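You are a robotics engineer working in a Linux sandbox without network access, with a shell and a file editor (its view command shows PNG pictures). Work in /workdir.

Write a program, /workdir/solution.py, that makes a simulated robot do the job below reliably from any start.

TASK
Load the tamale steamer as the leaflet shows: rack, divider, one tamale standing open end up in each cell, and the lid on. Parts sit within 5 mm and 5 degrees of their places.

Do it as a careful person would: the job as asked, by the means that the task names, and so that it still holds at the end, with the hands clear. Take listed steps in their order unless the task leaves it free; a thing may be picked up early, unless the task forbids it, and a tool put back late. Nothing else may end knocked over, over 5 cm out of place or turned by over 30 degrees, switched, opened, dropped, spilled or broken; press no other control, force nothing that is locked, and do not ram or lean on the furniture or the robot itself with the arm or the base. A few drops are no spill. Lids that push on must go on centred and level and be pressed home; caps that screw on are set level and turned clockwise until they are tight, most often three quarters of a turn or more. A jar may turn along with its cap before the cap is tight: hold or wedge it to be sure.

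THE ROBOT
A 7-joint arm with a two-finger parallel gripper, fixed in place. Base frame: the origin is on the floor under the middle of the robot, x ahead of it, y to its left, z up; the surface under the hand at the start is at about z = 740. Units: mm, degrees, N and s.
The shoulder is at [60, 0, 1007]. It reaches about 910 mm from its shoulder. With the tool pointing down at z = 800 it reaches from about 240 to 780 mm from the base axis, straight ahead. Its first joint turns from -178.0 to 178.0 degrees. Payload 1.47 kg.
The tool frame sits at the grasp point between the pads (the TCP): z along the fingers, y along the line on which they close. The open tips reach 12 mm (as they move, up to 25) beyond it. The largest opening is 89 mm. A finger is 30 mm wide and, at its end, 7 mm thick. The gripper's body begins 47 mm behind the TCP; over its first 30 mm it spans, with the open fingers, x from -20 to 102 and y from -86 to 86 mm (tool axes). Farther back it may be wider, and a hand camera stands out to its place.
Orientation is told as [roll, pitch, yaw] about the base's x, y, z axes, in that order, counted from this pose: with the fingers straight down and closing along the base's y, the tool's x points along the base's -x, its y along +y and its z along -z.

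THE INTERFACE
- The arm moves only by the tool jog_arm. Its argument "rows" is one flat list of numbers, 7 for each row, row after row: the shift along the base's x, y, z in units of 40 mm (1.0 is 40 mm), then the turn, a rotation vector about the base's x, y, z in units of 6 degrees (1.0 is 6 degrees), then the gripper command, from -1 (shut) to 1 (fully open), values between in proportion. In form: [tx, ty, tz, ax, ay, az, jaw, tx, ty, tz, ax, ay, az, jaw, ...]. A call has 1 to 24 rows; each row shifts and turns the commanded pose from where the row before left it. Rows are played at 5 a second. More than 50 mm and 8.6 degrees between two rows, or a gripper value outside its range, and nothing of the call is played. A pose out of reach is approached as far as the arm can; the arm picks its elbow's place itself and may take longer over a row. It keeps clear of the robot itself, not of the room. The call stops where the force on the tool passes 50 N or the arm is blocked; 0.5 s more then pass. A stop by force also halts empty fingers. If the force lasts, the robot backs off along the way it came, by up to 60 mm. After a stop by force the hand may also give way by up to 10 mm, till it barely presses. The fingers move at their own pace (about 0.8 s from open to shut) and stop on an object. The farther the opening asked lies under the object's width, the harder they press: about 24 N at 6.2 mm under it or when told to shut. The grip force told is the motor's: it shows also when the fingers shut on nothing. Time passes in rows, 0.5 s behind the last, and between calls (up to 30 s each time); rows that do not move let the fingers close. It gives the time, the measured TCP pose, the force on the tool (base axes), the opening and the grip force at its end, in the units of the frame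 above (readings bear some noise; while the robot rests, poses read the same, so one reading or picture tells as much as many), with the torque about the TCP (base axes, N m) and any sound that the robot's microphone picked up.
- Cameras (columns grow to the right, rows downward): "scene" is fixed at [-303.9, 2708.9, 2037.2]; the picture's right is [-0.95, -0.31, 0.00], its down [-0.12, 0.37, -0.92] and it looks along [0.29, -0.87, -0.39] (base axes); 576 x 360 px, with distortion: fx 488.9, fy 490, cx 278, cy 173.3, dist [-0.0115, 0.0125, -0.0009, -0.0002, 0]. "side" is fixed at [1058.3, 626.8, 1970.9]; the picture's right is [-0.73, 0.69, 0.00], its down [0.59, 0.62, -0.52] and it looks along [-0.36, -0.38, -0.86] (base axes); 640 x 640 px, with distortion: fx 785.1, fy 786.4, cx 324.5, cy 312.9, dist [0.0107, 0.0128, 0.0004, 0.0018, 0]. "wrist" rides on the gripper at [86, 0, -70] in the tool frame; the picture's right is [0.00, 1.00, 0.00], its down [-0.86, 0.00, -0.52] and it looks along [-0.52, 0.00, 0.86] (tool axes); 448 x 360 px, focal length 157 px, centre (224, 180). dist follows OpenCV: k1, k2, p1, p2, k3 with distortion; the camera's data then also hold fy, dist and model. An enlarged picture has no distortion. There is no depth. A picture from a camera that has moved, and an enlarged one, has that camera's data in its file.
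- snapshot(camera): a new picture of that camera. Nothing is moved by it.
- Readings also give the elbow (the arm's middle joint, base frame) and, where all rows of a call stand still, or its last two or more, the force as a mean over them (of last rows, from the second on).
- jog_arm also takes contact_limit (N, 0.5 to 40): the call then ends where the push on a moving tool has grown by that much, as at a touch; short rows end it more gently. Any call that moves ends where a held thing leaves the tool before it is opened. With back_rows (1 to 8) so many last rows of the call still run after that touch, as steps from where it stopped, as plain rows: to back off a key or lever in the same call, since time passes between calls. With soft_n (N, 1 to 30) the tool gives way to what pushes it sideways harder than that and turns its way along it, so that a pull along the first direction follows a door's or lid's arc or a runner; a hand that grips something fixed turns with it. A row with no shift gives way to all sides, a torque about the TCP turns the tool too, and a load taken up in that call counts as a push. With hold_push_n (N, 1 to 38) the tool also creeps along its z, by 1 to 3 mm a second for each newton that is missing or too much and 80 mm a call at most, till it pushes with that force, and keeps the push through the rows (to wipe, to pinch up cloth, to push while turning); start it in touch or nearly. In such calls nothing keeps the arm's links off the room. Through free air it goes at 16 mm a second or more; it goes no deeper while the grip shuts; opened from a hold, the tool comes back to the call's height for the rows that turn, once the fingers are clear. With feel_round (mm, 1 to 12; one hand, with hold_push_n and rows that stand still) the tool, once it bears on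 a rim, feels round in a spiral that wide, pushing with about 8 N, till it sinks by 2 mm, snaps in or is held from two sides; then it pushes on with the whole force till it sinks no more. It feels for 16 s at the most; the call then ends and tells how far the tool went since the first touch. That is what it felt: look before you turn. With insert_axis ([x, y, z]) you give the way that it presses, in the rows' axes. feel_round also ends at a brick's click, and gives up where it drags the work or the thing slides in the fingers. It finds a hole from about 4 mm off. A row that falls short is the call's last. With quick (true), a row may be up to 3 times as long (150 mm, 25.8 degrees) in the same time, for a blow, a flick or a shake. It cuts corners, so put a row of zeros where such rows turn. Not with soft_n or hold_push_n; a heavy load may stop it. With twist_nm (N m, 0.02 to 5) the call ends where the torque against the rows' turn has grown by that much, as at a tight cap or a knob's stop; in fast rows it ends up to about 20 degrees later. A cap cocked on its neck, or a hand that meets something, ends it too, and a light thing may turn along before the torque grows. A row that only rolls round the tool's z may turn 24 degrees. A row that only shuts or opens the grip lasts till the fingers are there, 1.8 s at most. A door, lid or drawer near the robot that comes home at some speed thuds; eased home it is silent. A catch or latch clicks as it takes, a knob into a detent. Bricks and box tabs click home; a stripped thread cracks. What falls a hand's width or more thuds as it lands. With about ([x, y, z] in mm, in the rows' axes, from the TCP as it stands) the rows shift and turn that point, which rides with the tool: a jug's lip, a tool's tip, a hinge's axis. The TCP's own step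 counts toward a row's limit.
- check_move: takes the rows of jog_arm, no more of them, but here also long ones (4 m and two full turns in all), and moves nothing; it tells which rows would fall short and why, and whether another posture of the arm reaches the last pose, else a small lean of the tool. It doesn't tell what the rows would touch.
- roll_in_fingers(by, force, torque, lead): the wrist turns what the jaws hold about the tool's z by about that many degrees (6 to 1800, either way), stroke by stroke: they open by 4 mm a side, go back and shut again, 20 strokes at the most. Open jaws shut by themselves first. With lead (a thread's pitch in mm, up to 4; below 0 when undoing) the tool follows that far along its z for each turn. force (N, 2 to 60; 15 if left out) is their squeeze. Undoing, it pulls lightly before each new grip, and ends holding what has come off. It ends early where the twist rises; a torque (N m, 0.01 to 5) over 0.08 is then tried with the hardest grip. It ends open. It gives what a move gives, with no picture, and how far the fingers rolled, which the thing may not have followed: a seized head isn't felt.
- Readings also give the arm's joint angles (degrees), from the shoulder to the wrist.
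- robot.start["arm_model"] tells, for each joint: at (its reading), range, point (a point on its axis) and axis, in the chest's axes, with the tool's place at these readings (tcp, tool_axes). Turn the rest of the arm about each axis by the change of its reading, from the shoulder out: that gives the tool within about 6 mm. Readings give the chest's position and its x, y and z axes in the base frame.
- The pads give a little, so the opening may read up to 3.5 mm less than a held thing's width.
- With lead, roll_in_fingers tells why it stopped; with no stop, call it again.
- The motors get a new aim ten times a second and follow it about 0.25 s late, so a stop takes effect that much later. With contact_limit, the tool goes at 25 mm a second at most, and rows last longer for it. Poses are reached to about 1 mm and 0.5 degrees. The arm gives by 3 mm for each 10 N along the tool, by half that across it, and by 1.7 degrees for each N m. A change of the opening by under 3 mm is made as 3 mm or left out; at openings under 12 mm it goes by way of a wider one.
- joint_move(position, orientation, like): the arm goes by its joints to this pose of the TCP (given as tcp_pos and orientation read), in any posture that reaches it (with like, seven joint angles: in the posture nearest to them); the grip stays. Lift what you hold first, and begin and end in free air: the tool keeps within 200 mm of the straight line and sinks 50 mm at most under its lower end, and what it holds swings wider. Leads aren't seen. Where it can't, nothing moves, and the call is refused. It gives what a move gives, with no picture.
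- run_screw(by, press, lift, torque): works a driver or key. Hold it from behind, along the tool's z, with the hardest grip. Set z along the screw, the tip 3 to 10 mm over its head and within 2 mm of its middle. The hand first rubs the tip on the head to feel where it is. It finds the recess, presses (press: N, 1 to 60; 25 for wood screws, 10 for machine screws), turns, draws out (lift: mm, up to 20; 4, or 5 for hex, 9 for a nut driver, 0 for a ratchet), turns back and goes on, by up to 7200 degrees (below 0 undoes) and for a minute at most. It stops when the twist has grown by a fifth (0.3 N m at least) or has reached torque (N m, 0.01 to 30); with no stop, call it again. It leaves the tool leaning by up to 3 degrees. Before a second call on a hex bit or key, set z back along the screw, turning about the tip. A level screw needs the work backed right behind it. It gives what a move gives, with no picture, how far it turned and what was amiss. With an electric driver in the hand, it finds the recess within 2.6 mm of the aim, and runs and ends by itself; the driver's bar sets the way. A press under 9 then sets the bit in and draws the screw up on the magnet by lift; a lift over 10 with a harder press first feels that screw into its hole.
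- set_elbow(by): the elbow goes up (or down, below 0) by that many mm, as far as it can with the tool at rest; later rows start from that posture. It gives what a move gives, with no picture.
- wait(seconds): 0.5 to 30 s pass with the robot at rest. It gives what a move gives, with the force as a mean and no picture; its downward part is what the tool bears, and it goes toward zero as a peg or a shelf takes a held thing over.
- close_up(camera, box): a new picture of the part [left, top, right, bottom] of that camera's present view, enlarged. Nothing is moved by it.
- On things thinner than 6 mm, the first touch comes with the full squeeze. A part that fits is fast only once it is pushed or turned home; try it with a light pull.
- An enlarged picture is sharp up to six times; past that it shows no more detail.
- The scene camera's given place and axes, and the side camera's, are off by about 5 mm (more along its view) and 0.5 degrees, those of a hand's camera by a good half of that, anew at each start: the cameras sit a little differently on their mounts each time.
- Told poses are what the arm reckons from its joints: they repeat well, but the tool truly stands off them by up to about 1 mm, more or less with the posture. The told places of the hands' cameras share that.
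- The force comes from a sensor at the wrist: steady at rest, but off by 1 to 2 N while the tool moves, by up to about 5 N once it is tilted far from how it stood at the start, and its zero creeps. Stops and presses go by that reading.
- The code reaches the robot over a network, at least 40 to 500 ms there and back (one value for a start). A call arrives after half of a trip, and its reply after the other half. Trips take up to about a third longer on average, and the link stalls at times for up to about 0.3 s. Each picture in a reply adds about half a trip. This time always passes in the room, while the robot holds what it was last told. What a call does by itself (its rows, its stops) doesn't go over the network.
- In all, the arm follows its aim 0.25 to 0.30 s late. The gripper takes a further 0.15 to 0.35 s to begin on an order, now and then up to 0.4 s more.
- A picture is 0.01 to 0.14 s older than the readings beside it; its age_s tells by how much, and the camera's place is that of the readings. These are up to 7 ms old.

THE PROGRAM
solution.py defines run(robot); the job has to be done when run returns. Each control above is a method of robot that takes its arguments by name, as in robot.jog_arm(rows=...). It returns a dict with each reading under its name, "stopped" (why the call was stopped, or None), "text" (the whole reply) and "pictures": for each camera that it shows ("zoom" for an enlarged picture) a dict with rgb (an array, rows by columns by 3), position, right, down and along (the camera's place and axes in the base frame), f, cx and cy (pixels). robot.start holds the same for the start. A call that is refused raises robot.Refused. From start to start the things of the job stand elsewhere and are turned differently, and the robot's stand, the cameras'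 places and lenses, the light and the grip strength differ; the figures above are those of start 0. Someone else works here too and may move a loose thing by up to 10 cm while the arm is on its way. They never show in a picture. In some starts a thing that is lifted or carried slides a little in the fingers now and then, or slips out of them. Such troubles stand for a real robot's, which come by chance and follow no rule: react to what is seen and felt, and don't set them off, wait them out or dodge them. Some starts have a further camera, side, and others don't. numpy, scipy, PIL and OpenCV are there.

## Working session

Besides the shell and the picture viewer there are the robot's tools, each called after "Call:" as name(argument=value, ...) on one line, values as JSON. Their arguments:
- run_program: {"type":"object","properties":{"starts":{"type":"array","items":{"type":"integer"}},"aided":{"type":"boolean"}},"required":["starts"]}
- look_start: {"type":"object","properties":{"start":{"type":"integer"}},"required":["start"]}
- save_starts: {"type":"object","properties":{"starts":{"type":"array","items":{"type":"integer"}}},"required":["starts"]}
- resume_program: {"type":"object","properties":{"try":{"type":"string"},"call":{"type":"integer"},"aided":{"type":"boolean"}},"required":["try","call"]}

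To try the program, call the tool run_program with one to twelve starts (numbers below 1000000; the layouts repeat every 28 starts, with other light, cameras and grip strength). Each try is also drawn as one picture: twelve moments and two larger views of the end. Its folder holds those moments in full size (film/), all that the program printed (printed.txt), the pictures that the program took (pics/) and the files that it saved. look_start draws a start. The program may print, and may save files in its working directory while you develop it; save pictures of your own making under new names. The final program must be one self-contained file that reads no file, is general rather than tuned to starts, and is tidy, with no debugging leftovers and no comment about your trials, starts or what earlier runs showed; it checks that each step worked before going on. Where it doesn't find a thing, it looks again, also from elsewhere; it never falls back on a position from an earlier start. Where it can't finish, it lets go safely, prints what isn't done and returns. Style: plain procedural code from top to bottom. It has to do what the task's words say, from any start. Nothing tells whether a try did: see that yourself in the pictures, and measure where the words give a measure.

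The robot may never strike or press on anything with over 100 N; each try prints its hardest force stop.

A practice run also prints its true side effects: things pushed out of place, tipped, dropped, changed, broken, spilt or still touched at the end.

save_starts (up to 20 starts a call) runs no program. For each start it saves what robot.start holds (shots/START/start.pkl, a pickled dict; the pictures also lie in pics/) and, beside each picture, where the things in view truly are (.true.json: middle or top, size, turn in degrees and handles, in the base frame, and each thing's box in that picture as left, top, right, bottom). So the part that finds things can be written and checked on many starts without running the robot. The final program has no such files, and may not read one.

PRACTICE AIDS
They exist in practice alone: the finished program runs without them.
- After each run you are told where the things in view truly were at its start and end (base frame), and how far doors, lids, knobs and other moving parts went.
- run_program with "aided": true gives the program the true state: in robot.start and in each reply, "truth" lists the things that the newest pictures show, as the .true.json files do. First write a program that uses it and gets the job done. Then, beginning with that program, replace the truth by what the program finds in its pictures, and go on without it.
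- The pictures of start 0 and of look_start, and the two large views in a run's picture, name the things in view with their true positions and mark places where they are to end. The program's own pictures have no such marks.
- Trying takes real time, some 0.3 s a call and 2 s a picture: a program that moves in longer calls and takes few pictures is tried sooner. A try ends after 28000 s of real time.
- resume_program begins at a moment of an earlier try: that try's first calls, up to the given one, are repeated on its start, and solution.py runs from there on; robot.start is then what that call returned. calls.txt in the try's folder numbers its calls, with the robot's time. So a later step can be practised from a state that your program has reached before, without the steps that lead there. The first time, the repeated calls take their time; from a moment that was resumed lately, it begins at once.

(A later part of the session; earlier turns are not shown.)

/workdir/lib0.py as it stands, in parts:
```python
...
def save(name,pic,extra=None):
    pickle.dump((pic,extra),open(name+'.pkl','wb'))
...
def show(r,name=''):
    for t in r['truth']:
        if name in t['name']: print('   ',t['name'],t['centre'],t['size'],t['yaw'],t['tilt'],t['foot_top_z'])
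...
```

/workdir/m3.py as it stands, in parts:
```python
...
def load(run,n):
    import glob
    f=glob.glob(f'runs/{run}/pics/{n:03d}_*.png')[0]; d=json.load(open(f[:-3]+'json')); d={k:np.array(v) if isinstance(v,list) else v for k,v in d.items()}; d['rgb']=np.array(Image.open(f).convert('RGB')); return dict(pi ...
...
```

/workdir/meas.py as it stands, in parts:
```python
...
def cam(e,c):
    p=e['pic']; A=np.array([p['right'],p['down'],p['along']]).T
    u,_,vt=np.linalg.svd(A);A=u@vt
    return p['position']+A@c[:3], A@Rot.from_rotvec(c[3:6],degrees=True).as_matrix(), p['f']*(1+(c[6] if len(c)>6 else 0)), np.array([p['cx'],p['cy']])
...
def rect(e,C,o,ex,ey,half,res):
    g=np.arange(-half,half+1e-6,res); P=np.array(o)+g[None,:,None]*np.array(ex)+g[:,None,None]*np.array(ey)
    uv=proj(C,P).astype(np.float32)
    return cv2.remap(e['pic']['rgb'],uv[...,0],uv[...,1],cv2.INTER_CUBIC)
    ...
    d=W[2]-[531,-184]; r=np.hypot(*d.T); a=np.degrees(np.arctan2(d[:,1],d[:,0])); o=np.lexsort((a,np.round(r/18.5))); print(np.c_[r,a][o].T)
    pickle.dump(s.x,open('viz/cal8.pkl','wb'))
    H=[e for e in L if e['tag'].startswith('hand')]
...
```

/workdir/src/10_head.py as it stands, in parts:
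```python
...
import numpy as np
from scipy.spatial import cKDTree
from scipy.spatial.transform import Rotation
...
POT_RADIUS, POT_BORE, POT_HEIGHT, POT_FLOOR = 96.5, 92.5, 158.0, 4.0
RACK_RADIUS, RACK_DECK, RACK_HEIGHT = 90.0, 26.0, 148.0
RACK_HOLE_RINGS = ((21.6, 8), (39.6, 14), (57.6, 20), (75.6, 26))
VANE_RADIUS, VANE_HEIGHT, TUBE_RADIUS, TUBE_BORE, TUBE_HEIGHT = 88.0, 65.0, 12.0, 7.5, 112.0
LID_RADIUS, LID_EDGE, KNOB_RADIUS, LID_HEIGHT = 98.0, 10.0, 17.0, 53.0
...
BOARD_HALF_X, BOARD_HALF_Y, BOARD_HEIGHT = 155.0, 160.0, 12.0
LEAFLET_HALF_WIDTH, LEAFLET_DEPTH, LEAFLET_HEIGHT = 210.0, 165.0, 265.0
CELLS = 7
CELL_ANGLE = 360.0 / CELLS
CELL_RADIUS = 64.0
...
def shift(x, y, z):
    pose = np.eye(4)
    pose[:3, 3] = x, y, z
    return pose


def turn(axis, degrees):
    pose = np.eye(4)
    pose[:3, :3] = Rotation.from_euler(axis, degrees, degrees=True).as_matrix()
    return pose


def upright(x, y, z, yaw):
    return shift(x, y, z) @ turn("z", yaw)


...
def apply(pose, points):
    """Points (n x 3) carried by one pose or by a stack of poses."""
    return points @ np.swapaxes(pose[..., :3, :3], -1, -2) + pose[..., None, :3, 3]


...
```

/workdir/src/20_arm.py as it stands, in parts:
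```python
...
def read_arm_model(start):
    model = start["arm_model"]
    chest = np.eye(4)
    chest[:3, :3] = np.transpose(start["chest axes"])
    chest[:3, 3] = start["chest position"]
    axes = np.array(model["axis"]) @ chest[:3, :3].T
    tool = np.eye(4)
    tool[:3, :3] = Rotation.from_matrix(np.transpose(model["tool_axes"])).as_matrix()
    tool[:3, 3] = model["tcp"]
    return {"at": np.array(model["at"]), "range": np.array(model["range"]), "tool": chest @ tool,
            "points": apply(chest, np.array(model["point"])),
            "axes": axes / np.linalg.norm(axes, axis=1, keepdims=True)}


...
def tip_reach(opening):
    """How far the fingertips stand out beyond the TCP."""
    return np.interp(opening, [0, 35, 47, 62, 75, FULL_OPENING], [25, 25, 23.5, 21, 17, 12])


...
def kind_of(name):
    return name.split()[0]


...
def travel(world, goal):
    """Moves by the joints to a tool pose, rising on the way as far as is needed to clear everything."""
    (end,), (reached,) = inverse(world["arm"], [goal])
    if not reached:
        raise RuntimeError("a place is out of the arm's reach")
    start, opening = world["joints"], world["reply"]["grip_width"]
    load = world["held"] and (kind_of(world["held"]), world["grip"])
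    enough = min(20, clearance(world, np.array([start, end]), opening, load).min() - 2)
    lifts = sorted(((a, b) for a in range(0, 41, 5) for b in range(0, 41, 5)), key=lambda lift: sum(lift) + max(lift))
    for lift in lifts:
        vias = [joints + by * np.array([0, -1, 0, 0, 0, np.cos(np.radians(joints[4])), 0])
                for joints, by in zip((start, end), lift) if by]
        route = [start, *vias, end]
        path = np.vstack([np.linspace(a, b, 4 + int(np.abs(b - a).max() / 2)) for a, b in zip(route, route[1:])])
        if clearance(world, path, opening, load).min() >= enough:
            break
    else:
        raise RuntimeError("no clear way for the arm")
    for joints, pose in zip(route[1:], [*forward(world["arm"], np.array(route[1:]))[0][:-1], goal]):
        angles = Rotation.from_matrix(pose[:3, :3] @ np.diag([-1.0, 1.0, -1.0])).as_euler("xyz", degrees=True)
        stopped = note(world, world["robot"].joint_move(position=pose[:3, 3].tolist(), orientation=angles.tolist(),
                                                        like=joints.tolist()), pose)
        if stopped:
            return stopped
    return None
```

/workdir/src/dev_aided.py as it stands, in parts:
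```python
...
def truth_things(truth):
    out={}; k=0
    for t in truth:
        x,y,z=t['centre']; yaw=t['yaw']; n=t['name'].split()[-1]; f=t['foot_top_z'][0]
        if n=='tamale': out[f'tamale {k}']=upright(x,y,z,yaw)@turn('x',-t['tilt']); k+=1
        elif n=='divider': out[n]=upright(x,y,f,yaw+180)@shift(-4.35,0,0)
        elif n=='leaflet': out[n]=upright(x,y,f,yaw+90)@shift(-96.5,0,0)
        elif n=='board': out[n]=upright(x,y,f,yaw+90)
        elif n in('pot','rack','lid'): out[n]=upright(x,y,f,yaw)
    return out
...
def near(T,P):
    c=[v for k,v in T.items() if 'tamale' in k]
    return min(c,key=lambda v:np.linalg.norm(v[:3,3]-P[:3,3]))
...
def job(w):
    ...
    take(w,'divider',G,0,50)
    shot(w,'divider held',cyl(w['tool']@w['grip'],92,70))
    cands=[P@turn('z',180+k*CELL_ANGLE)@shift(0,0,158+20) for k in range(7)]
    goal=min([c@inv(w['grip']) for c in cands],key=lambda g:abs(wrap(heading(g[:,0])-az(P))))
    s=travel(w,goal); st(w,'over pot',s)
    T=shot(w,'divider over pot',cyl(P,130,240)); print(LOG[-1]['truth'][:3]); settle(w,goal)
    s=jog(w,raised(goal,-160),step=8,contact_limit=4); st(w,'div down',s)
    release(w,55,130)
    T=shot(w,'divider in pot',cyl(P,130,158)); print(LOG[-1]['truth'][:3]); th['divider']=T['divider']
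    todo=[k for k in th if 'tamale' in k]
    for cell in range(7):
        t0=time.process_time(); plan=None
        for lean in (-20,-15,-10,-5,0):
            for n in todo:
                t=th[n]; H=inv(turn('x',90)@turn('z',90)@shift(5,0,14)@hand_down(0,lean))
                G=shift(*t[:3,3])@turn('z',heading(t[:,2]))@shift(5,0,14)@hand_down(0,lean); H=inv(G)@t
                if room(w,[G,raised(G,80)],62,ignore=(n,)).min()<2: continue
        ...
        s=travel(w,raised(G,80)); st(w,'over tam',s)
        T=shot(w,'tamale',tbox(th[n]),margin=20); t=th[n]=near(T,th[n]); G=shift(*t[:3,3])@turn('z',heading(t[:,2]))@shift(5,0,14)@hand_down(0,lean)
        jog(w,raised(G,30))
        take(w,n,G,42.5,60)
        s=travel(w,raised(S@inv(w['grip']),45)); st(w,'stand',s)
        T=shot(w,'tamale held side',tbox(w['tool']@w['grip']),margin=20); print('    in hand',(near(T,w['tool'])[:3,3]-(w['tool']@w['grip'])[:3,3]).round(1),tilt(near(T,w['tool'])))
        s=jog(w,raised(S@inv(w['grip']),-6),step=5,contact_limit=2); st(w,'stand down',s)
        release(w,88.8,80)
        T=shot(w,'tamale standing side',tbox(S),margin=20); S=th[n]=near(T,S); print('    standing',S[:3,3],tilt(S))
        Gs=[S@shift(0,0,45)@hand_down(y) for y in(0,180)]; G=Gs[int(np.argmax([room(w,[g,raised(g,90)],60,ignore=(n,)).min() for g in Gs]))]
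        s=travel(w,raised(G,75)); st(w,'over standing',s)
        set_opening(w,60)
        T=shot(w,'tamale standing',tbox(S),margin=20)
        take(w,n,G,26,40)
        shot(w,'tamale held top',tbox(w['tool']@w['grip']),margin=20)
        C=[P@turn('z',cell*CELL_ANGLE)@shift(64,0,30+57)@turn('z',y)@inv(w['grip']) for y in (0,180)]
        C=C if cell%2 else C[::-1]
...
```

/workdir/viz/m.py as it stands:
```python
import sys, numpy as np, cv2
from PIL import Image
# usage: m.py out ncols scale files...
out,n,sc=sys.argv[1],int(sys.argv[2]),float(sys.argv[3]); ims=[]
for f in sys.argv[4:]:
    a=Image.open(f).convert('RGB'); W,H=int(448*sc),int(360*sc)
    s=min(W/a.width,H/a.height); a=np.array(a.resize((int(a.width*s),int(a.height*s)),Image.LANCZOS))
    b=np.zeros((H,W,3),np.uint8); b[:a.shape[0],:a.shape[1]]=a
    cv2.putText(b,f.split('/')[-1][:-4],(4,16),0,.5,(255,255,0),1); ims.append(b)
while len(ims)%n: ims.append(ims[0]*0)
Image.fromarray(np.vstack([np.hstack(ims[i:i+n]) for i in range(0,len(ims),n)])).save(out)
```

View /tmp/a.png

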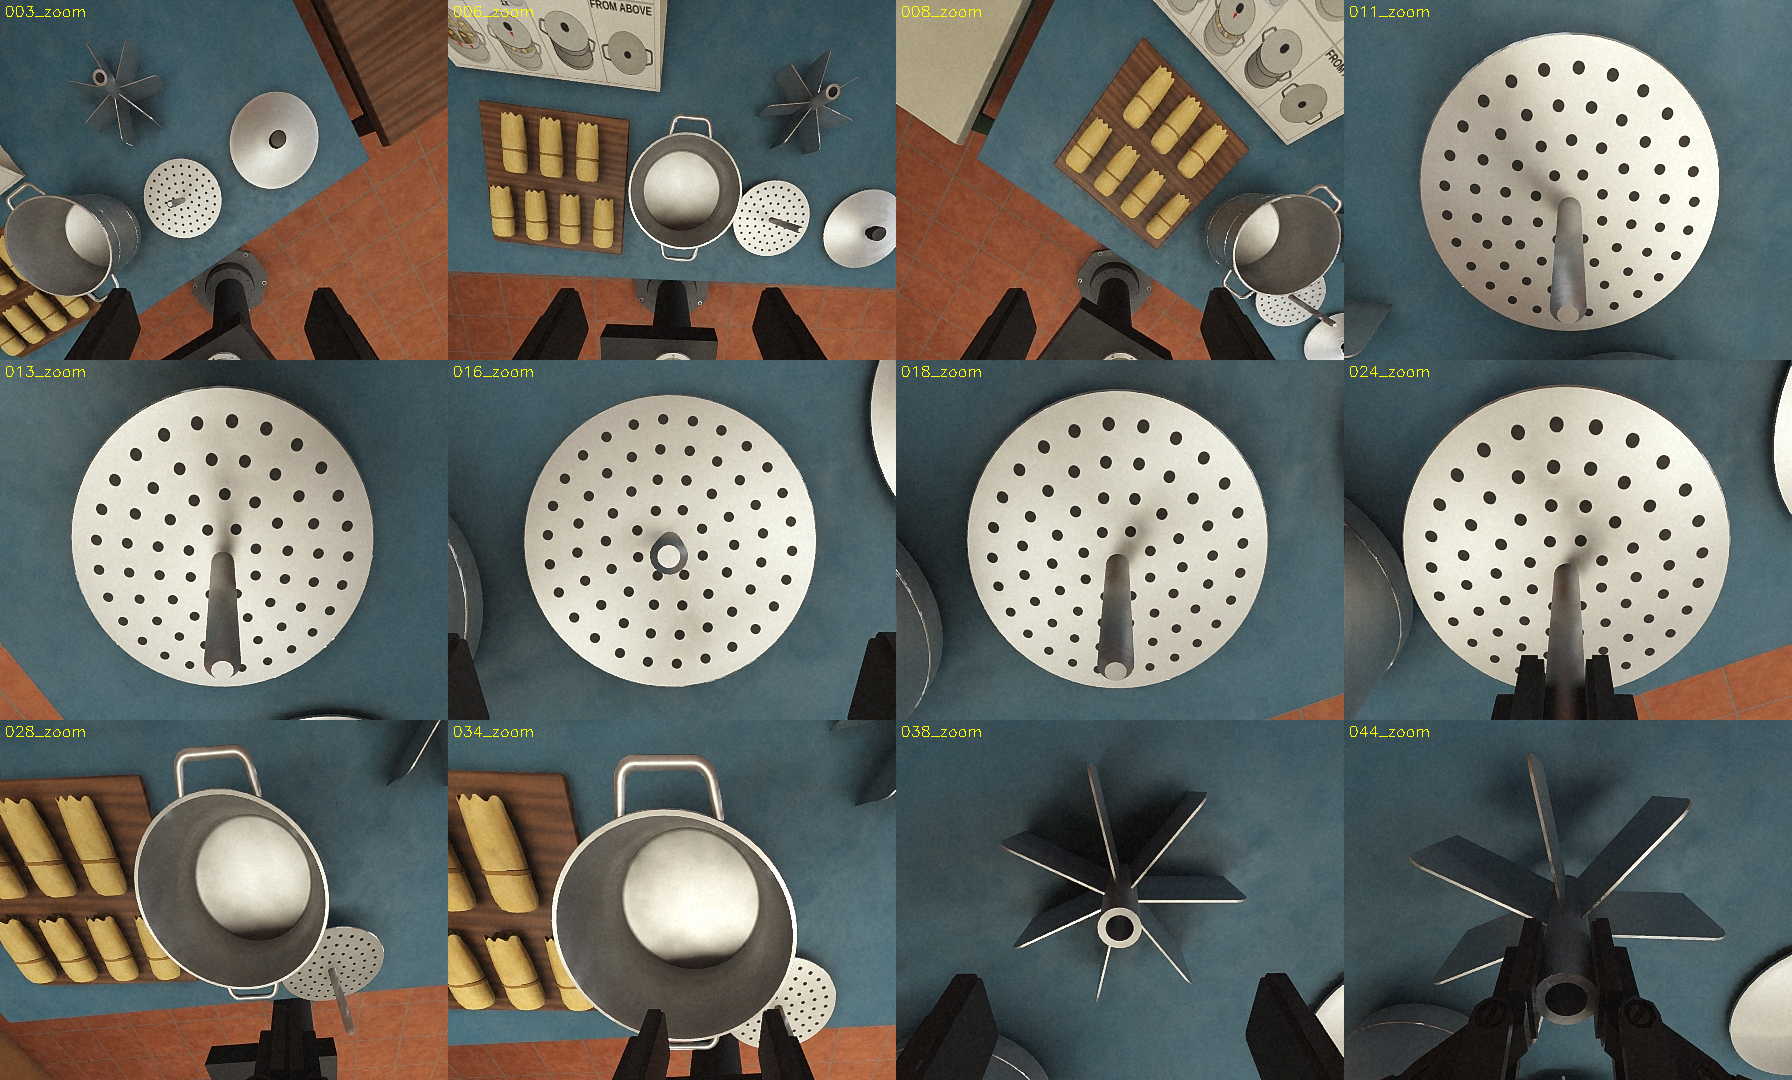

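```bash
cd /workdir && python3 viz/m.py /tmp/a.png 4 1 $(ls runs/009_start8/pics/*zoom.png | sed -n '13,20p;38,45p')
```

```text
(no output)
```

View /tmp/a.png

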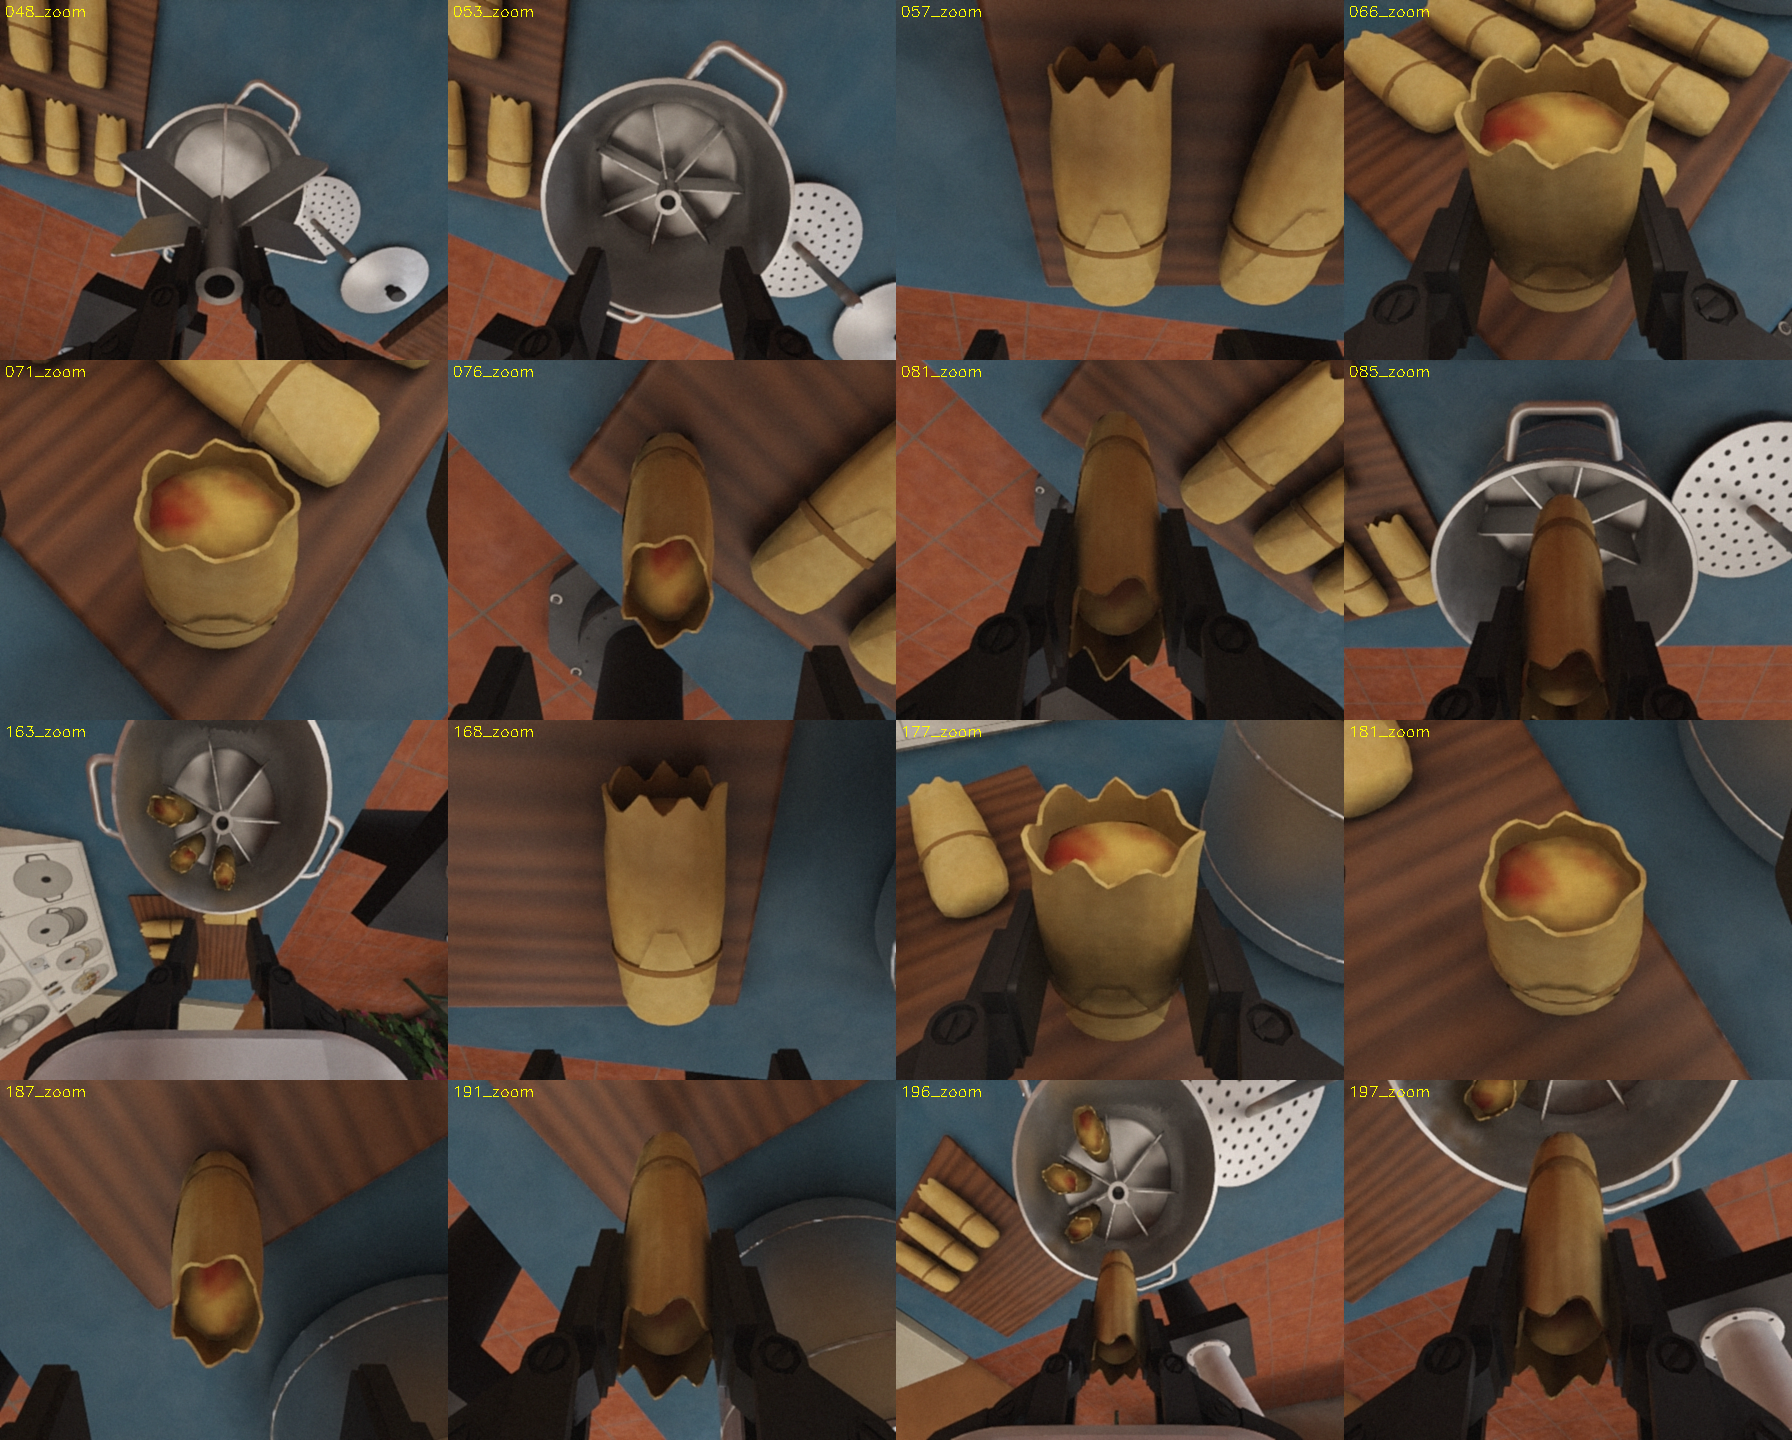

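```bash
cd /workdir && grep -h "in hand\|placed" runs/009_start*/printed.txt | cut -c1-100 | awk '{printf "%s | ", $0} NR%3==0{print ""}'; cat > /tmp/r.py <<'E'
import sys; sys.path.insert(0,'/workdir')
from meas import *
exec(open('src/10_head.py').read()); exec(open('src/dev_aided.py').read())
L=pickle.load(open('runs/009_start8/log.pkl','rb')); c=pickle.load(open('viz/cal8.pkl','rb'))
def grid(im,half,res,step=10):
    im=(255*(im/255.)**.6).astype(np.uint8)
    for t in np.arange(-half,half+1,step):
        k=int(round((t+half)/res)); im[k,::5]=(0,255,0); im[::5,k]=(0,255,0); cv2.putText(im,str(int(t)),(k,12),0,.35,(255,255,0)); cv2.putText(im,str(int(t)),(0,k),0,.35,(255,255,0))
    return im
ims=[]
def add(tag,k,name,o,ex,ey,half=110):
    e=[e for e in L if e['tag']==tag][k]; T=truth_things(e['truth'])
    T=near(T,e['tool']) if name=='tamale' else T[name]
    ims.append(grid(rect(e,cam(e,c),(T@[*o,1])[:3],T[:3,:3]@ex,T[:3,:3]@ey,half,half/300),half,half/300))
X=[1,0,0];Y=[0,1,0];Z=[0,0,1]
add('tamale',0,'tamale',[0,0,0],X,Z,70)
add('tamale standing',0,'tamale',[0,0,54],X,Y,30)
add('tamale standing side',0,'tamale',[0,0,54],X,Y,30)
add('tamale standing',0,'tamale',[0,0,0],Y,Z,70)
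add('divider in pot',0,'pot',[0,0,145],X,Y,140)
add('divider',0,'divider',[0,0,65],X,Y,100)
Image.fromarray(np.vstack([np.hstack(ims[:3]),np.hstack(ims[3:])])).save('/tmp/a.png')
E
python3 /tmp/r.py
```

```text
    in hand [ 0.2 -1.6 -3. ] 8.537736462515939e-07 |     in hand [ 0.2 -0.5  0.2] 8.537736462515939e-07 |     placed [65.1 -0.6 61. ] -180.0 8.537736462515939e-07 [582.   4. 740.] | 
    in hand [-0.1  0.1 -1.2] 0.0 |     in hand [ 0.9  0.2 -0. ] 1.0000000000002647 |     placed [65.8 -1.8 61. ] 0.571428571428577 0.0 [582.   4. 740.] | 
    in hand [ 0.6  0.1 -0.2] 0.0 |     in hand [-0.1 -1.3 -0. ] 1.0000000000002647 |     placed [61.8 -0.6 61. ] -179.85714285714286 8.537736462515939e-07 [582.   4. 740.] | 
    in hand [-0.4 -0.5 -1.1] 0.0 |     in hand [ 0.3 -0.3  1. ] 0.9999999999999002 |     placed [64.  -0.3 61. ] 1.714285714285712 0.0 [582.   4. 740.] | 
    in hand [ 0.1 -0.3 -1.5] 0.0 |     in hand [ 0.2 -1.3  0.4] 0.9999999999999002 |     placed [64.5  1.2 61. ] -179.7142857142857 0.0 [582.   4. 740.] | 
    in hand [ 71.3   8.3 -85.8] 89.99999999999999 |     in hand [-0.1 -0.2 -1.5] 0.0 |     in hand [ 0.4 -1.1  0.2] 0.0 | 
    placed [64. -1. 61.] 178.0 0.0 [585.  50. 740.] |     in hand [-0.2 -0.1 -2.1] 0.0 |     in hand [ 0.3 -1.4  0.4] 0.0 | 
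    placed [64.7 -0.9 61. ] -0.42857142857142666 0.0 [585.  50. 740.] |     in hand [-0.1  0.3 -1.7] 0.0 |     in hand [ 0.1 -0.8 -0.3] 0.9999999999999002 | 
    placed [64.   1.8 61. ] -179.85714285714286 0.0 [585.  50. 740.] |     in hand [ 0.1 -0.3 -5.5] 3.0000000000000444 |     in hand [-0.   0.4 -0. ] 0.0 | 
    placed [64.   0.8 61. ] -1.2857142857142876 0.0 [585.  50. 740.] |     in hand [  8.7  11.6 -42.4] 89.99999999999999 | 
```

View /tmp/a.png

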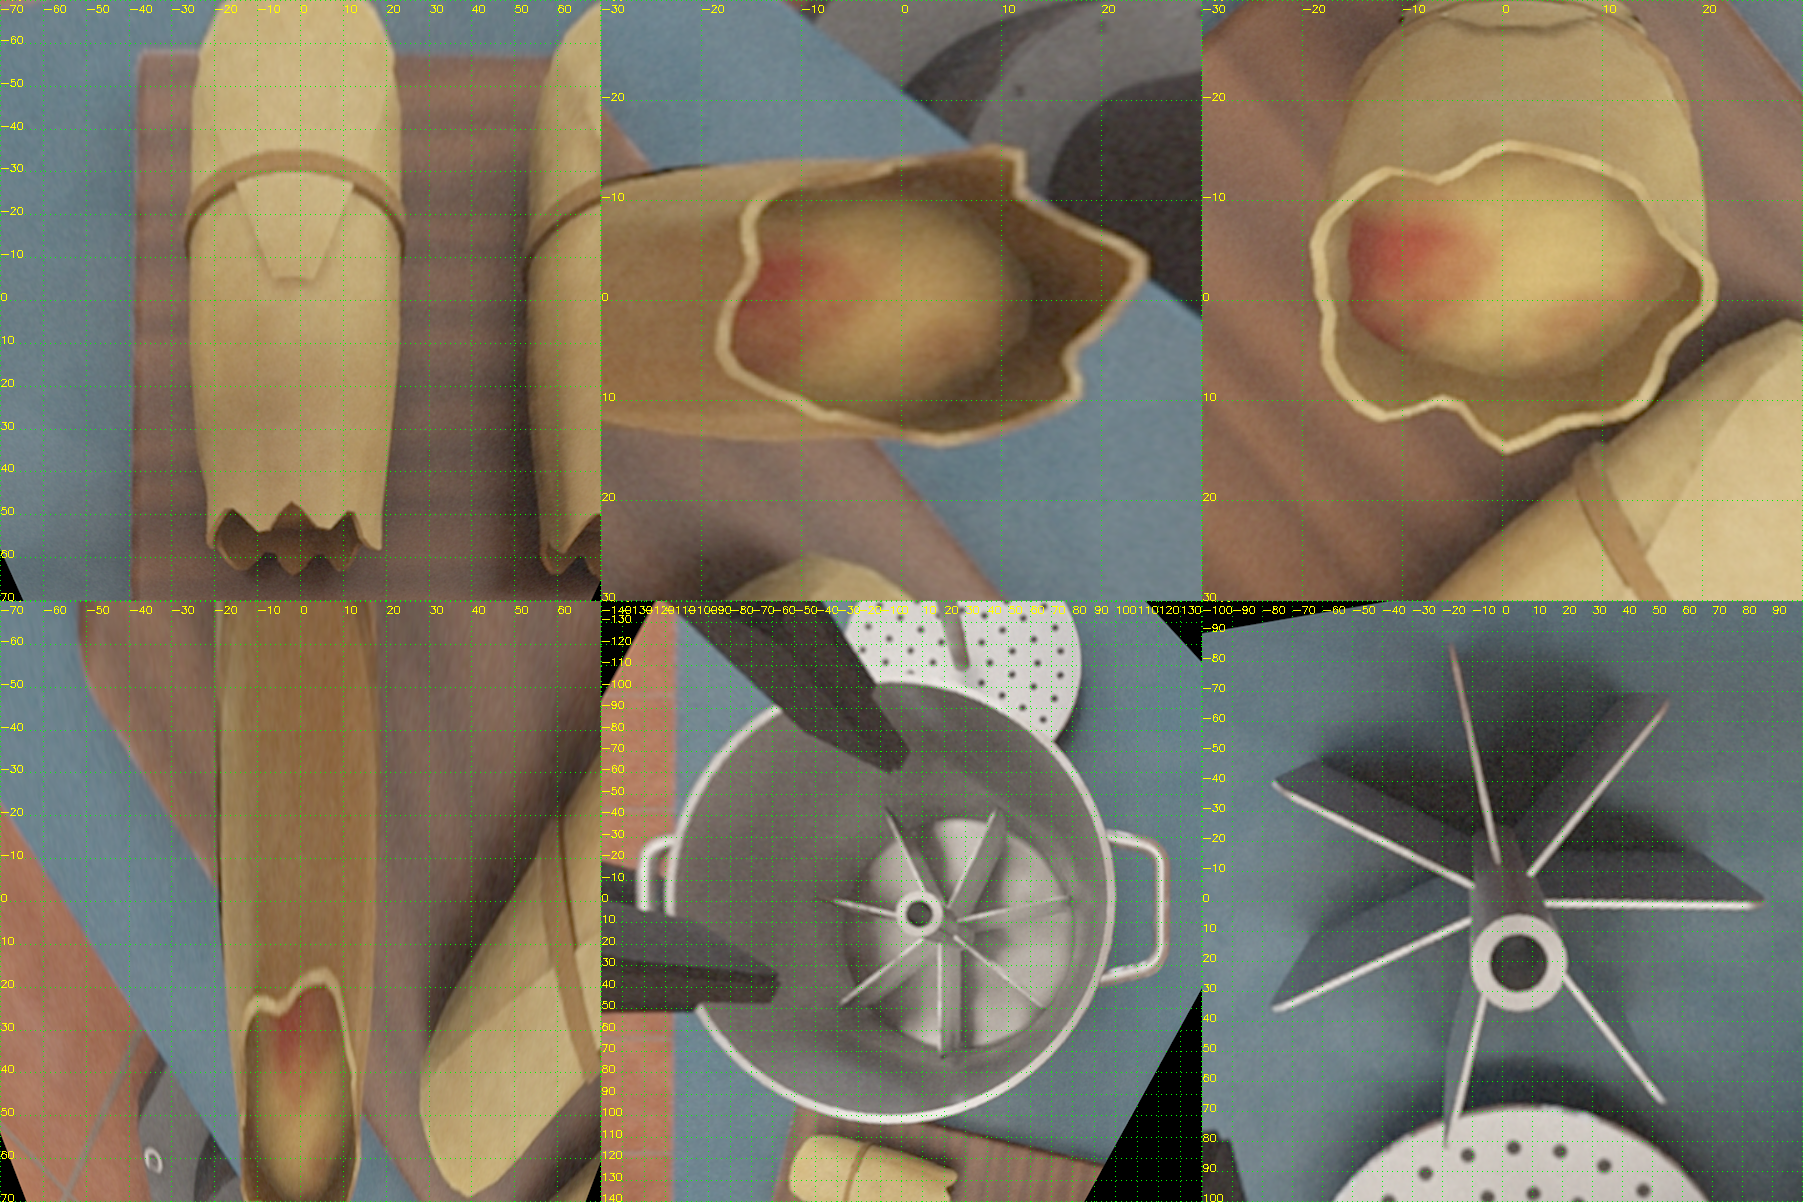

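```bash
cd /workdir && cat > src/30_shapes.py <<'E'
# ---------------------------------------------------------------- outlines
# An outline is a stack of short pieces (n x 2 x 3) in the thing's own frame, as seen from an eye.

def circle(radius, z, count):
    angles = np.arange(count) * 2 * np.pi / count
    return np.column_stack([radius * np.cos(angles), radius * np.sin(angles), np.full(count, float(z))])


def loop(points):
    return np.stack([points, np.roll(points, -1, 0)], 1)


def line(start, end, count):
    points = np.linspace(start, end, count + 1)
    return np.stack([points[:-1], points[1:]], 1)


def rod(start, end, radius, eye, count):
    """The two edges of a round bar."""
    axis = np.subtract(end, start) / np.linalg.norm(np.subtract(end, start))
    across = np.cross(axis, eye - start)
    distance = np.linalg.norm(across)
    if distance < 2 * radius:
        return np.zeros((0, 2, 3))
    near = radius / distance
    return np.vstack([line(start, end, count)
                      + near * (near * np.cross(across, axis) + side * np.sqrt(1 - near ** 2) * across)
                      for side in (-1, 1)])


def pot_outline(eye):
    parts = [loop(circle(radius, POT_HEIGHT, 72)) for radius in (POT_RADIUS, POT_BORE)]
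    for side in (-1, 1):
        bends = np.array([(side * x, y, HANDLE_HEIGHT) for x, y in ((101, -32.5), (119, -29), (124, -20), (124, 20),
                                                                    (119, 29), (101, 32.5))])
        parts += [rod(start, end, 4.5, eye, count) for start, end, count in zip(bends[::2], bends[1::2], (4, 6, 4))]
    return np.vstack(parts)


def rack_holes():
    return np.vstack([circle(radius, RACK_DECK, count) for radius, count in RACK_HOLE_RINGS])


def rack_outline(eye):
    spokes = circle(RACK_HOLE_RADIUS, 0, 3)
    hole = np.stack([spokes + np.cross([0, 0, side * 0.1], spokes) for side in (-1, 1)], 1)
    return np.vstack([loop(circle(RACK_RADIUS, RACK_DECK, 60)), (rack_holes()[:, None, None] + hole).reshape(-1, 2, 3),
                      rod((0, 0, 45), (0, 0, RACK_HEIGHT - 12), POST_RADIUS, eye, 10)])


def divider_outline(eye):
    parts = [loop(circle(radius, TUBE_HEIGHT, 20)) for radius in (TUBE_RADIUS, TUBE_BORE)]
    parts.append(rod((0, 0, VANE_HEIGHT + 5), (0, 0, TUBE_HEIGHT - 5), TUBE_RADIUS, eye, 4))
    for cell in range(CELLS):
        vane = turn("z", cell * CELL_ANGLE)
        edges = [line((22, y, VANE_HEIGHT), (VANE_RADIUS - 2, y, VANE_HEIGHT), 8) for y in (-VANE_HALF, VANE_HALF)]
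        facing = eye @ vane[:3, 1]
        if abs(facing) > 0.12 * np.linalg.norm(eye):
            y = np.copysign(VANE_HALF, facing)
            edges += [line((VANE_RADIUS, 0, 5), (VANE_RADIUS, 0, VANE_HEIGHT - 5), 4),
                      line((45, y, 0), (VANE_RADIUS - 2, y, 0), 3)]
        parts.append(apply(vane, np.vstack(edges)))
    return np.vstack(parts)


def lid_outline(eye):
    return np.vstack([loop(circle(LID_RADIUS, LID_EDGE, 60)), loop(circle(KNOB_RADIUS, LID_HEIGHT - 3, 30))])


def board_outline(eye):
    corners = np.array([(x * BOARD_HALF_X, y * BOARD_HALF_Y, BOARD_HEIGHT) for x, y in ((1, 1), (-1, 1), (-1, -1), (1, -1))])
    return np.vstack([line(start, end, 20) for start, end in loop(corners)])


def leaflet_outline(eye):
    foot = np.array([(0, -LEAFLET_HALF_WIDTH, 0), (0, LEAFLET_HALF_WIDTH, 0)])
    return np.vstack([line(*foot, 30), *(line(end, end + (LEAFLET_DEPTH, 0, LEAFLET_HEIGHT), 15) for end in foot)])


def tamale_section(z, half_width, half_thickness, count=36):
    section = circle(1, z, count)
    section[:, :2] = np.sign(section[:, :2]) * np.abs(section[:, :2]) ** TAMALE_ROUNDNESS * (half_width, half_thickness)
    return section


def tamale_outline(eye):
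    """The husk's silhouette, the tie round it and the frayed rim. z runs to the open end and x along the width."""
    husk = np.vstack([tamale_section(*section) for section in TAMALE_SECTIONS])
    view = Rotation.align_vectors([[0, 0, 1]], [-eye])[0].apply(husk - eye)
    hull = loop(husk[ConvexHull(view[:, :2] / view[:, 2:]).vertices])
    hull = hull[hull[:, :, 2].min(1) < TAMALE_SECTIONS[-1][0]]
    parts = [line(start, end, 1 + int(np.linalg.norm(end - start) / 4)) for start, end in hull]
    tie = np.vstack([loop(tamale_section(TIE_Z + z, *TIE_SIZE)) for z in (-TIE_HALF, TIE_HALF)])
    rim = tamale_section(0, *RIM_SIZE, len(RIM_Z))
    rim[:, 2] = RIM_Z
    for pieces in (tie, loop(rim)):
        outward = np.cross(pieces[:, 1] - pieces[:, 0], [0, 0, 1])
        sight = eye - pieces[:, 0]
        facing = (outward * sight).sum(1) > 0.15 * np.linalg.norm(outward, axis=1) * np.linalg.norm(sight, axis=1)
        parts.append(pieces[facing | (pieces[:, 0, 2] > 0) & (sight[:, 2] > 0.3 * np.linalg.norm(sight, axis=1))])
    return np.vstack(parts)


OUTLINES = {"pot": pot_outline, "rack": rack_outline, "divider": divider_outline, "lid": lid_outline,
            "board": board_outline, "leaflet": leaflet_outline, "tamale": tamale_outline}


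E
cat > src/40_vision.py <<'E'
# ---------------------------------------------------------------- pictures

def nudge(pose, step):
    """The pose shifted (mm) and turned (degrees) along and about its own axes."""
    change = shift(*step[:3])
    change[:3, :3] = Rotation.from_rotvec(step[3:], degrees=True).as_matrix()
    return pose @ change


def project(view, points):
    """Pixels, as complex numbers, of base frame points."""
    local = (points - view["camera"][:3, 3]) @ view["camera"][:3, :3]
    return view["centre"] + view["f"] * (local[..., 0] + 1j * local[..., 1]) / np.maximum(local[..., 2], 1)


def sample(image, pixels):
    """The image's values at the pixels; zero outside it."""
    flat = pixels.reshape(-1, pixels.shape[-1])
    maps = flat.real.astype(np.float32), flat.imag.astype(np.float32)
    return cv2.remap(image, *maps, cv2.INTER_LINEAR).reshape(pixels.shape + image.shape[2:])


def read_view(world, picture):
    """Prepares a wrist picture: its camera, its edges and the part that the hand leaves free."""
    told = shift(*picture["position"])
    told[:3, :3] = Rotation.from_matrix(np.transpose([picture[axis] for axis in ("right", "down", "along")])).as_matrix()
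    view = {"told": told, "camera": nudge(told, world["mount"]), "f": picture["f"],
            "centre": picture["cx"] + 1j * picture["cy"], "rgb": picture["rgb"]}
    shades = cv2.GaussianBlur(np.log(picture["rgb"].astype(np.float32) + 25), (0, 0), 1.0)
    slopes = (cv2.Scharr(shades, -1, 1, 0) + 1j * cv2.Scharr(shades, -1, 0, 1)) / 32
    power, doubled = (np.abs(slopes) ** 2).mean(2), (slopes ** 2).mean(2)
    view["floor"] = 6 * np.percentile(power, 25) + 5e-5
    view["slopes"] = np.dstack([power, doubled.real, doubled.imag]).astype(np.float32)
    view["edges"] = (view["slopes"][..., 1:] / (power + view["floor"])[..., None]).astype(np.float32)
    free = np.pad(np.ones(np.subtract(power.shape, 6), np.float32), 3)
    opening = world["reply"]["grip_width"]
    tip, half = tip_reach(opening), opening / 2
    for side in (-1, 1):
        for joints in (((tip, half, half + 8), (tip - 12, half, half + 14), (tip - 40, half, half + 17)),
                       ((tip - 40, half, half + 20), (-60, 15, 85))):
            corners = np.array([(x, side * y, z) for x in (-17, 17) for z, *ys in joints for y in ys])
            pixels = project(view, apply(world["tool"], corners))
            hull = cv2.convexHull(np.column_stack([pixels.real, pixels.imag]).round().astype(np.int32))
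            cv2.fillConvexPoly(free, hull, 0)
    view["free"] = cv2.erode(free, np.ones((5, 5)))
    return view


def pieces_in_view(view, pieces):
    """Middle pixel and unit normal of each piece (base frame)."""
    ends = project(view, pieces)
    way = ends[..., 1] - ends[..., 0]
    return ends.mean(-1), 1j * way / (np.abs(way) + 1e-6)


def agreement(view, pieces, poses, blur=0.0):
    """For each pose, the sum of the edge evidence along the pieces, and how many of them show."""
    edges = cv2.GaussianBlur(view["edges"], (0, 0), blur) if blur else view["edges"]
    layers = np.dstack([edges * view["free"][..., None], view["free"]])
    sums = []
    for first in range(0, len(poses), 2000):
        points = apply(poses[first:first + 2000], pieces.reshape(-1, 3))
        middles, normals = pieces_in_view(view, points.reshape(len(points), -1, 2, 3))
        values, doubled = sample(layers, middles), normals ** 2
        sums.append([(values[..., 0] * doubled.real + values[..., 1] * doubled.imag).sum(1), values[..., 2].sum(1)])
    return np.hstack(sums)


def outline_from(view, kind, pose):
    return OUTLINES[kind]((np.linalg.inv(pose) @ view["camera"][:, 3])[:3])


def edge_offsets(view, middles, normals, reach):
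    """How far along its normal each piece has its likeliest edge (pixels), and that edge's weight."""
    steps = np.linspace(-reach - 0.5, reach + 0.5, int(4 * reach) + 3)
    pixels = middles[:, None] + steps * normals[:, None]
    power, real, imag = np.moveaxis(sample(view["slopes"], pixels), -1, 0)
    aligned = real * (normals ** 2).real[:, None] + imag * (normals ** 2).imag[:, None]
    strength = np.sqrt(np.maximum(power + aligned, 0))
    before, middle, after = strength[:, :-2], strength[:, 1:-1], strength[:, 2:]
    weight = np.maximum(aligned / (power + 2 * view["floor"]), 0) ** 2 * (sample(view["free"], pixels) > 0.99)
    weight = weight[:, 1:-1] * (middle > before) * (middle >= after) * np.exp(-(steps[1:-1] / reach) ** 2)
    peaks = steps[1:-1] + (steps[1] - steps[0]) * (after - before) / (2 * np.maximum(2 * middle - before - after, 1e-9))
    best = np.arange(len(weight)), weight.argmax(1)
    return peaks[best] * (weight[best] > 0), weight[best]


def refine(views, kind, pose, freedom, reaches=(6, 4, 3, 2, 2, 1.5, 1.5)):
    """Fits a thing's outline to the views. freedom (n x 6) lists the likely steps of nudge."""
    gone = np.zeros(len(freedom))
    for reach in reaches:
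        curvature, pull = np.eye(len(freedom)), -gone
        for view in views:
            pieces = outline_from(view, kind, pose)
            middles, normals = pieces_in_view(view, apply(pose, pieces))
            offsets, weights = edge_offsets(view, middles, normals, reach)
            moved = [project(view, apply(nudge(pose, step / 100), pieces.mean(1))) for step in (0 * freedom[0], *freedom)]
            rates = (100 * (moved[1:] - moved[0]) / normals).real
            curvature, pull = curvature + rates * weights @ rates.T, pull + rates @ (weights * offsets)
        step = np.linalg.solve(curvature, pull)
        gone, pose = gone + step, nudge(pose, step @ freedom)
    return pose


E
cat > dev.py <<'E'
import pickle, time, glob, sys
from PIL import Image
import numpy as np
np.set_printoptions(precision=2,suppress=True,linewidth=170)
for _f in sorted(glob.glob('/workdir/src/[0-9]*.py')): exec(compile(open(_f).read(),_f,'exec'))
inv=np.linalg.inv
def truth_things(truth):
    out={}; k=0
    for t in truth:
        x,y,z=t['centre']; yaw=t['yaw']; n=t['name'].split()[-1]; f=t['foot_top_z'][0]
        if n=='tamale': out[f'tamale {k}']=upright(x,y,z,yaw)@turn('x',-t['tilt']); k+=1
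        elif n=='divider': out[n]=upright(x,y,f,yaw+180)@shift(-4.35,0,0)
        elif n=='leaflet': out[n]=upright(x,y,f,yaw+90)@shift(-96.5,0,0)
        elif n=='board': out[n]=upright(x,y,f,yaw+90)
        elif n in('pot','rack','lid'): out[n]=upright(x,y,f,yaw)
    return out
def near(T,P): return min([v for k,v in T.items() if 'tamale' in k],key=lambda v:np.linalg.norm(v[:3,3]-P[:3,3]))
def load(run): return pickle.load(open(f'/workdir/runs/{run}/log.pkl','rb'))
def V(e,mount=np.zeros(6)): return read_view(dict(mount=mount,tool=e['tool'],reply=dict(grip_width=e['w'])),e['pic'])
def draw(view,items,sc=2,gamma=.7,mask=True):
    im=cv2.resize((255*(view['rgb']/255.)**gamma).astype(np.uint8),None,fx=sc,fy=sc,interpolation=cv2.INTER_CUBIC)
    if mask:
        for c in cv2.findContours(cv2.resize(view['free'],None,fx=sc,fy=sc).astype(np.uint8),cv2.RETR_LIST,cv2.CHAIN_APPROX_SIMPLE)[0]: cv2.polylines(im,[c],True,(255,0,255),1)
    for it in items:
        kind,pose=it[:2]; col=it[2] if len(it)>2 else (0,255,0)
        p=(project(view,apply(pose,outline_from(view,kind,pose)))+.5+.5j)*sc-.5-.5j
        for a,b in p:
            a,b=a+(b-a)*.2,a+(b-a)*.8
            if max(abs(a),abs(b))<1e4: cv2.line(im,(int(a.real*16),int(a.imag*16)),(int(b.real*16),int(b.imag*16)),col,1,cv2.LINE_AA,4)
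    return im
def sheet(ims,n,out='/tmp/a.png',labels=None):
    h,w=ims[0].shape[:2]; ims=[cv2.resize(i,(w,h)) for i in ims]
    for i,l in zip(ims,labels or []): cv2.putText(i,str(l),(4,16),0,.5,(255,255,0),1)
    while len(ims)%n: ims.append(ims[0]*0)
    Image.fromarray(np.vstack([np.hstack(ims[i:i+n]) for i in range(0,len(ims),n)])).save(out)
def diff(A,B):
    D=inv(B)@A; return np.r_[D[:3,3],Rotation.from_matrix(D[:3,:3]).as_rotvec(degrees=True)]
E
python3 - <<'E'
s=open('/workdir/src/10_head.py').read()
s=s.replace("from scipy.spatial import cKDTree","from scipy.spatial import ConvexHull")
s=s.replace("CELLS = 7\n","""HANDLE_HEIGHT, RACK_HOLE_RADIUS, POST_RADIUS, VANE_HALF = 138.0, 3.2, 7.0, 1.2
TAMALE_ROUNDNESS = 0.9
TAMALE_SECTIONS = ((-57, 19, 9), (-48, 22, 14), (-30, 23, 16), (10, 23, 15.5), (30, 22, 14.5), (52, 20, 13))
TIE_Z, TIE_HALF, TIE_SIZE = -15.0, 2.0, (23.5, 16.5)
RIM_SIZE = (19.8, 13.3)
RIM_Z = 54.5 + 2.5 * np.cos(np.radians(7 * (np.arange(56) * 360 / 56 - 90)))
CELLS = 7
""").replace("210.0, 165.0, 265.0","210.0, 150.0, 265.0")
open('/workdir/src/10_head.py','w').write(s)
E
cat > /tmp/t.py <<'E'
exec(open('/workdir/dev.py').read())
L=load('009_start8'); c=pickle.load(open('viz/cal8.pkl','rb'))
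ims=[]
for tag,k in (('survey',1),('rack',3),('divider',0),('tamale',0),('tamale held side',0),('tamale held top',0)):
    e=[e for e in L if e['tag']==tag][k]; v=V(e,c); T=truth_things(e['truth']); print(list(T),v['floor'])
    ims.append(draw(v,[(kind_of(n),p) for n,p in T.items()],1.5))
sheet(ims,3)
E
python3 /tmp/t.py
```

```text
['pot', 'rack', 'divider', 'tamale 0', 'tamale 1', 'tamale 2', 'tamale 3', 'tamale 4', 'tamale 5', 'tamale 6', 'lid'] 0.0003320839
['pot', 'rack', 'divider', 'tamale 0', 'tamale 1', 'tamale 2', 'tamale 3', 'tamale 4', 'tamale 5', 'tamale 6', 'lid'] 0.00012161471
['pot', 'rack', 'divider', 'tamale 0', 'tamale 1', 'tamale 2', 'tamale 3', 'tamale 4', 'tamale 5', 'tamale 6', 'lid'] 0.00024978572
['pot', 'rack', 'divider', 'tamale 0', 'tamale 1', 'tamale 2', 'tamale 3', 'tamale 4', 'tamale 5', 'tamale 6', 'lid', 'board'] 0.00029912338
['pot', 'rack', 'divider', 'tamale 0', 'tamale 1', 'tamale 2', 'tamale 3', 'tamale 4', 'tamale 5', 'tamale 6', 'lid', 'board'] 0.0004312217
['pot', 'rack', 'divider', 'tamale 0', 'tamale 1', 'tamale 2', 'tamale 3', 'tamale 4', 'tamale 5', 'tamale 6', 'lid', 'board'] 0.0004602436
```

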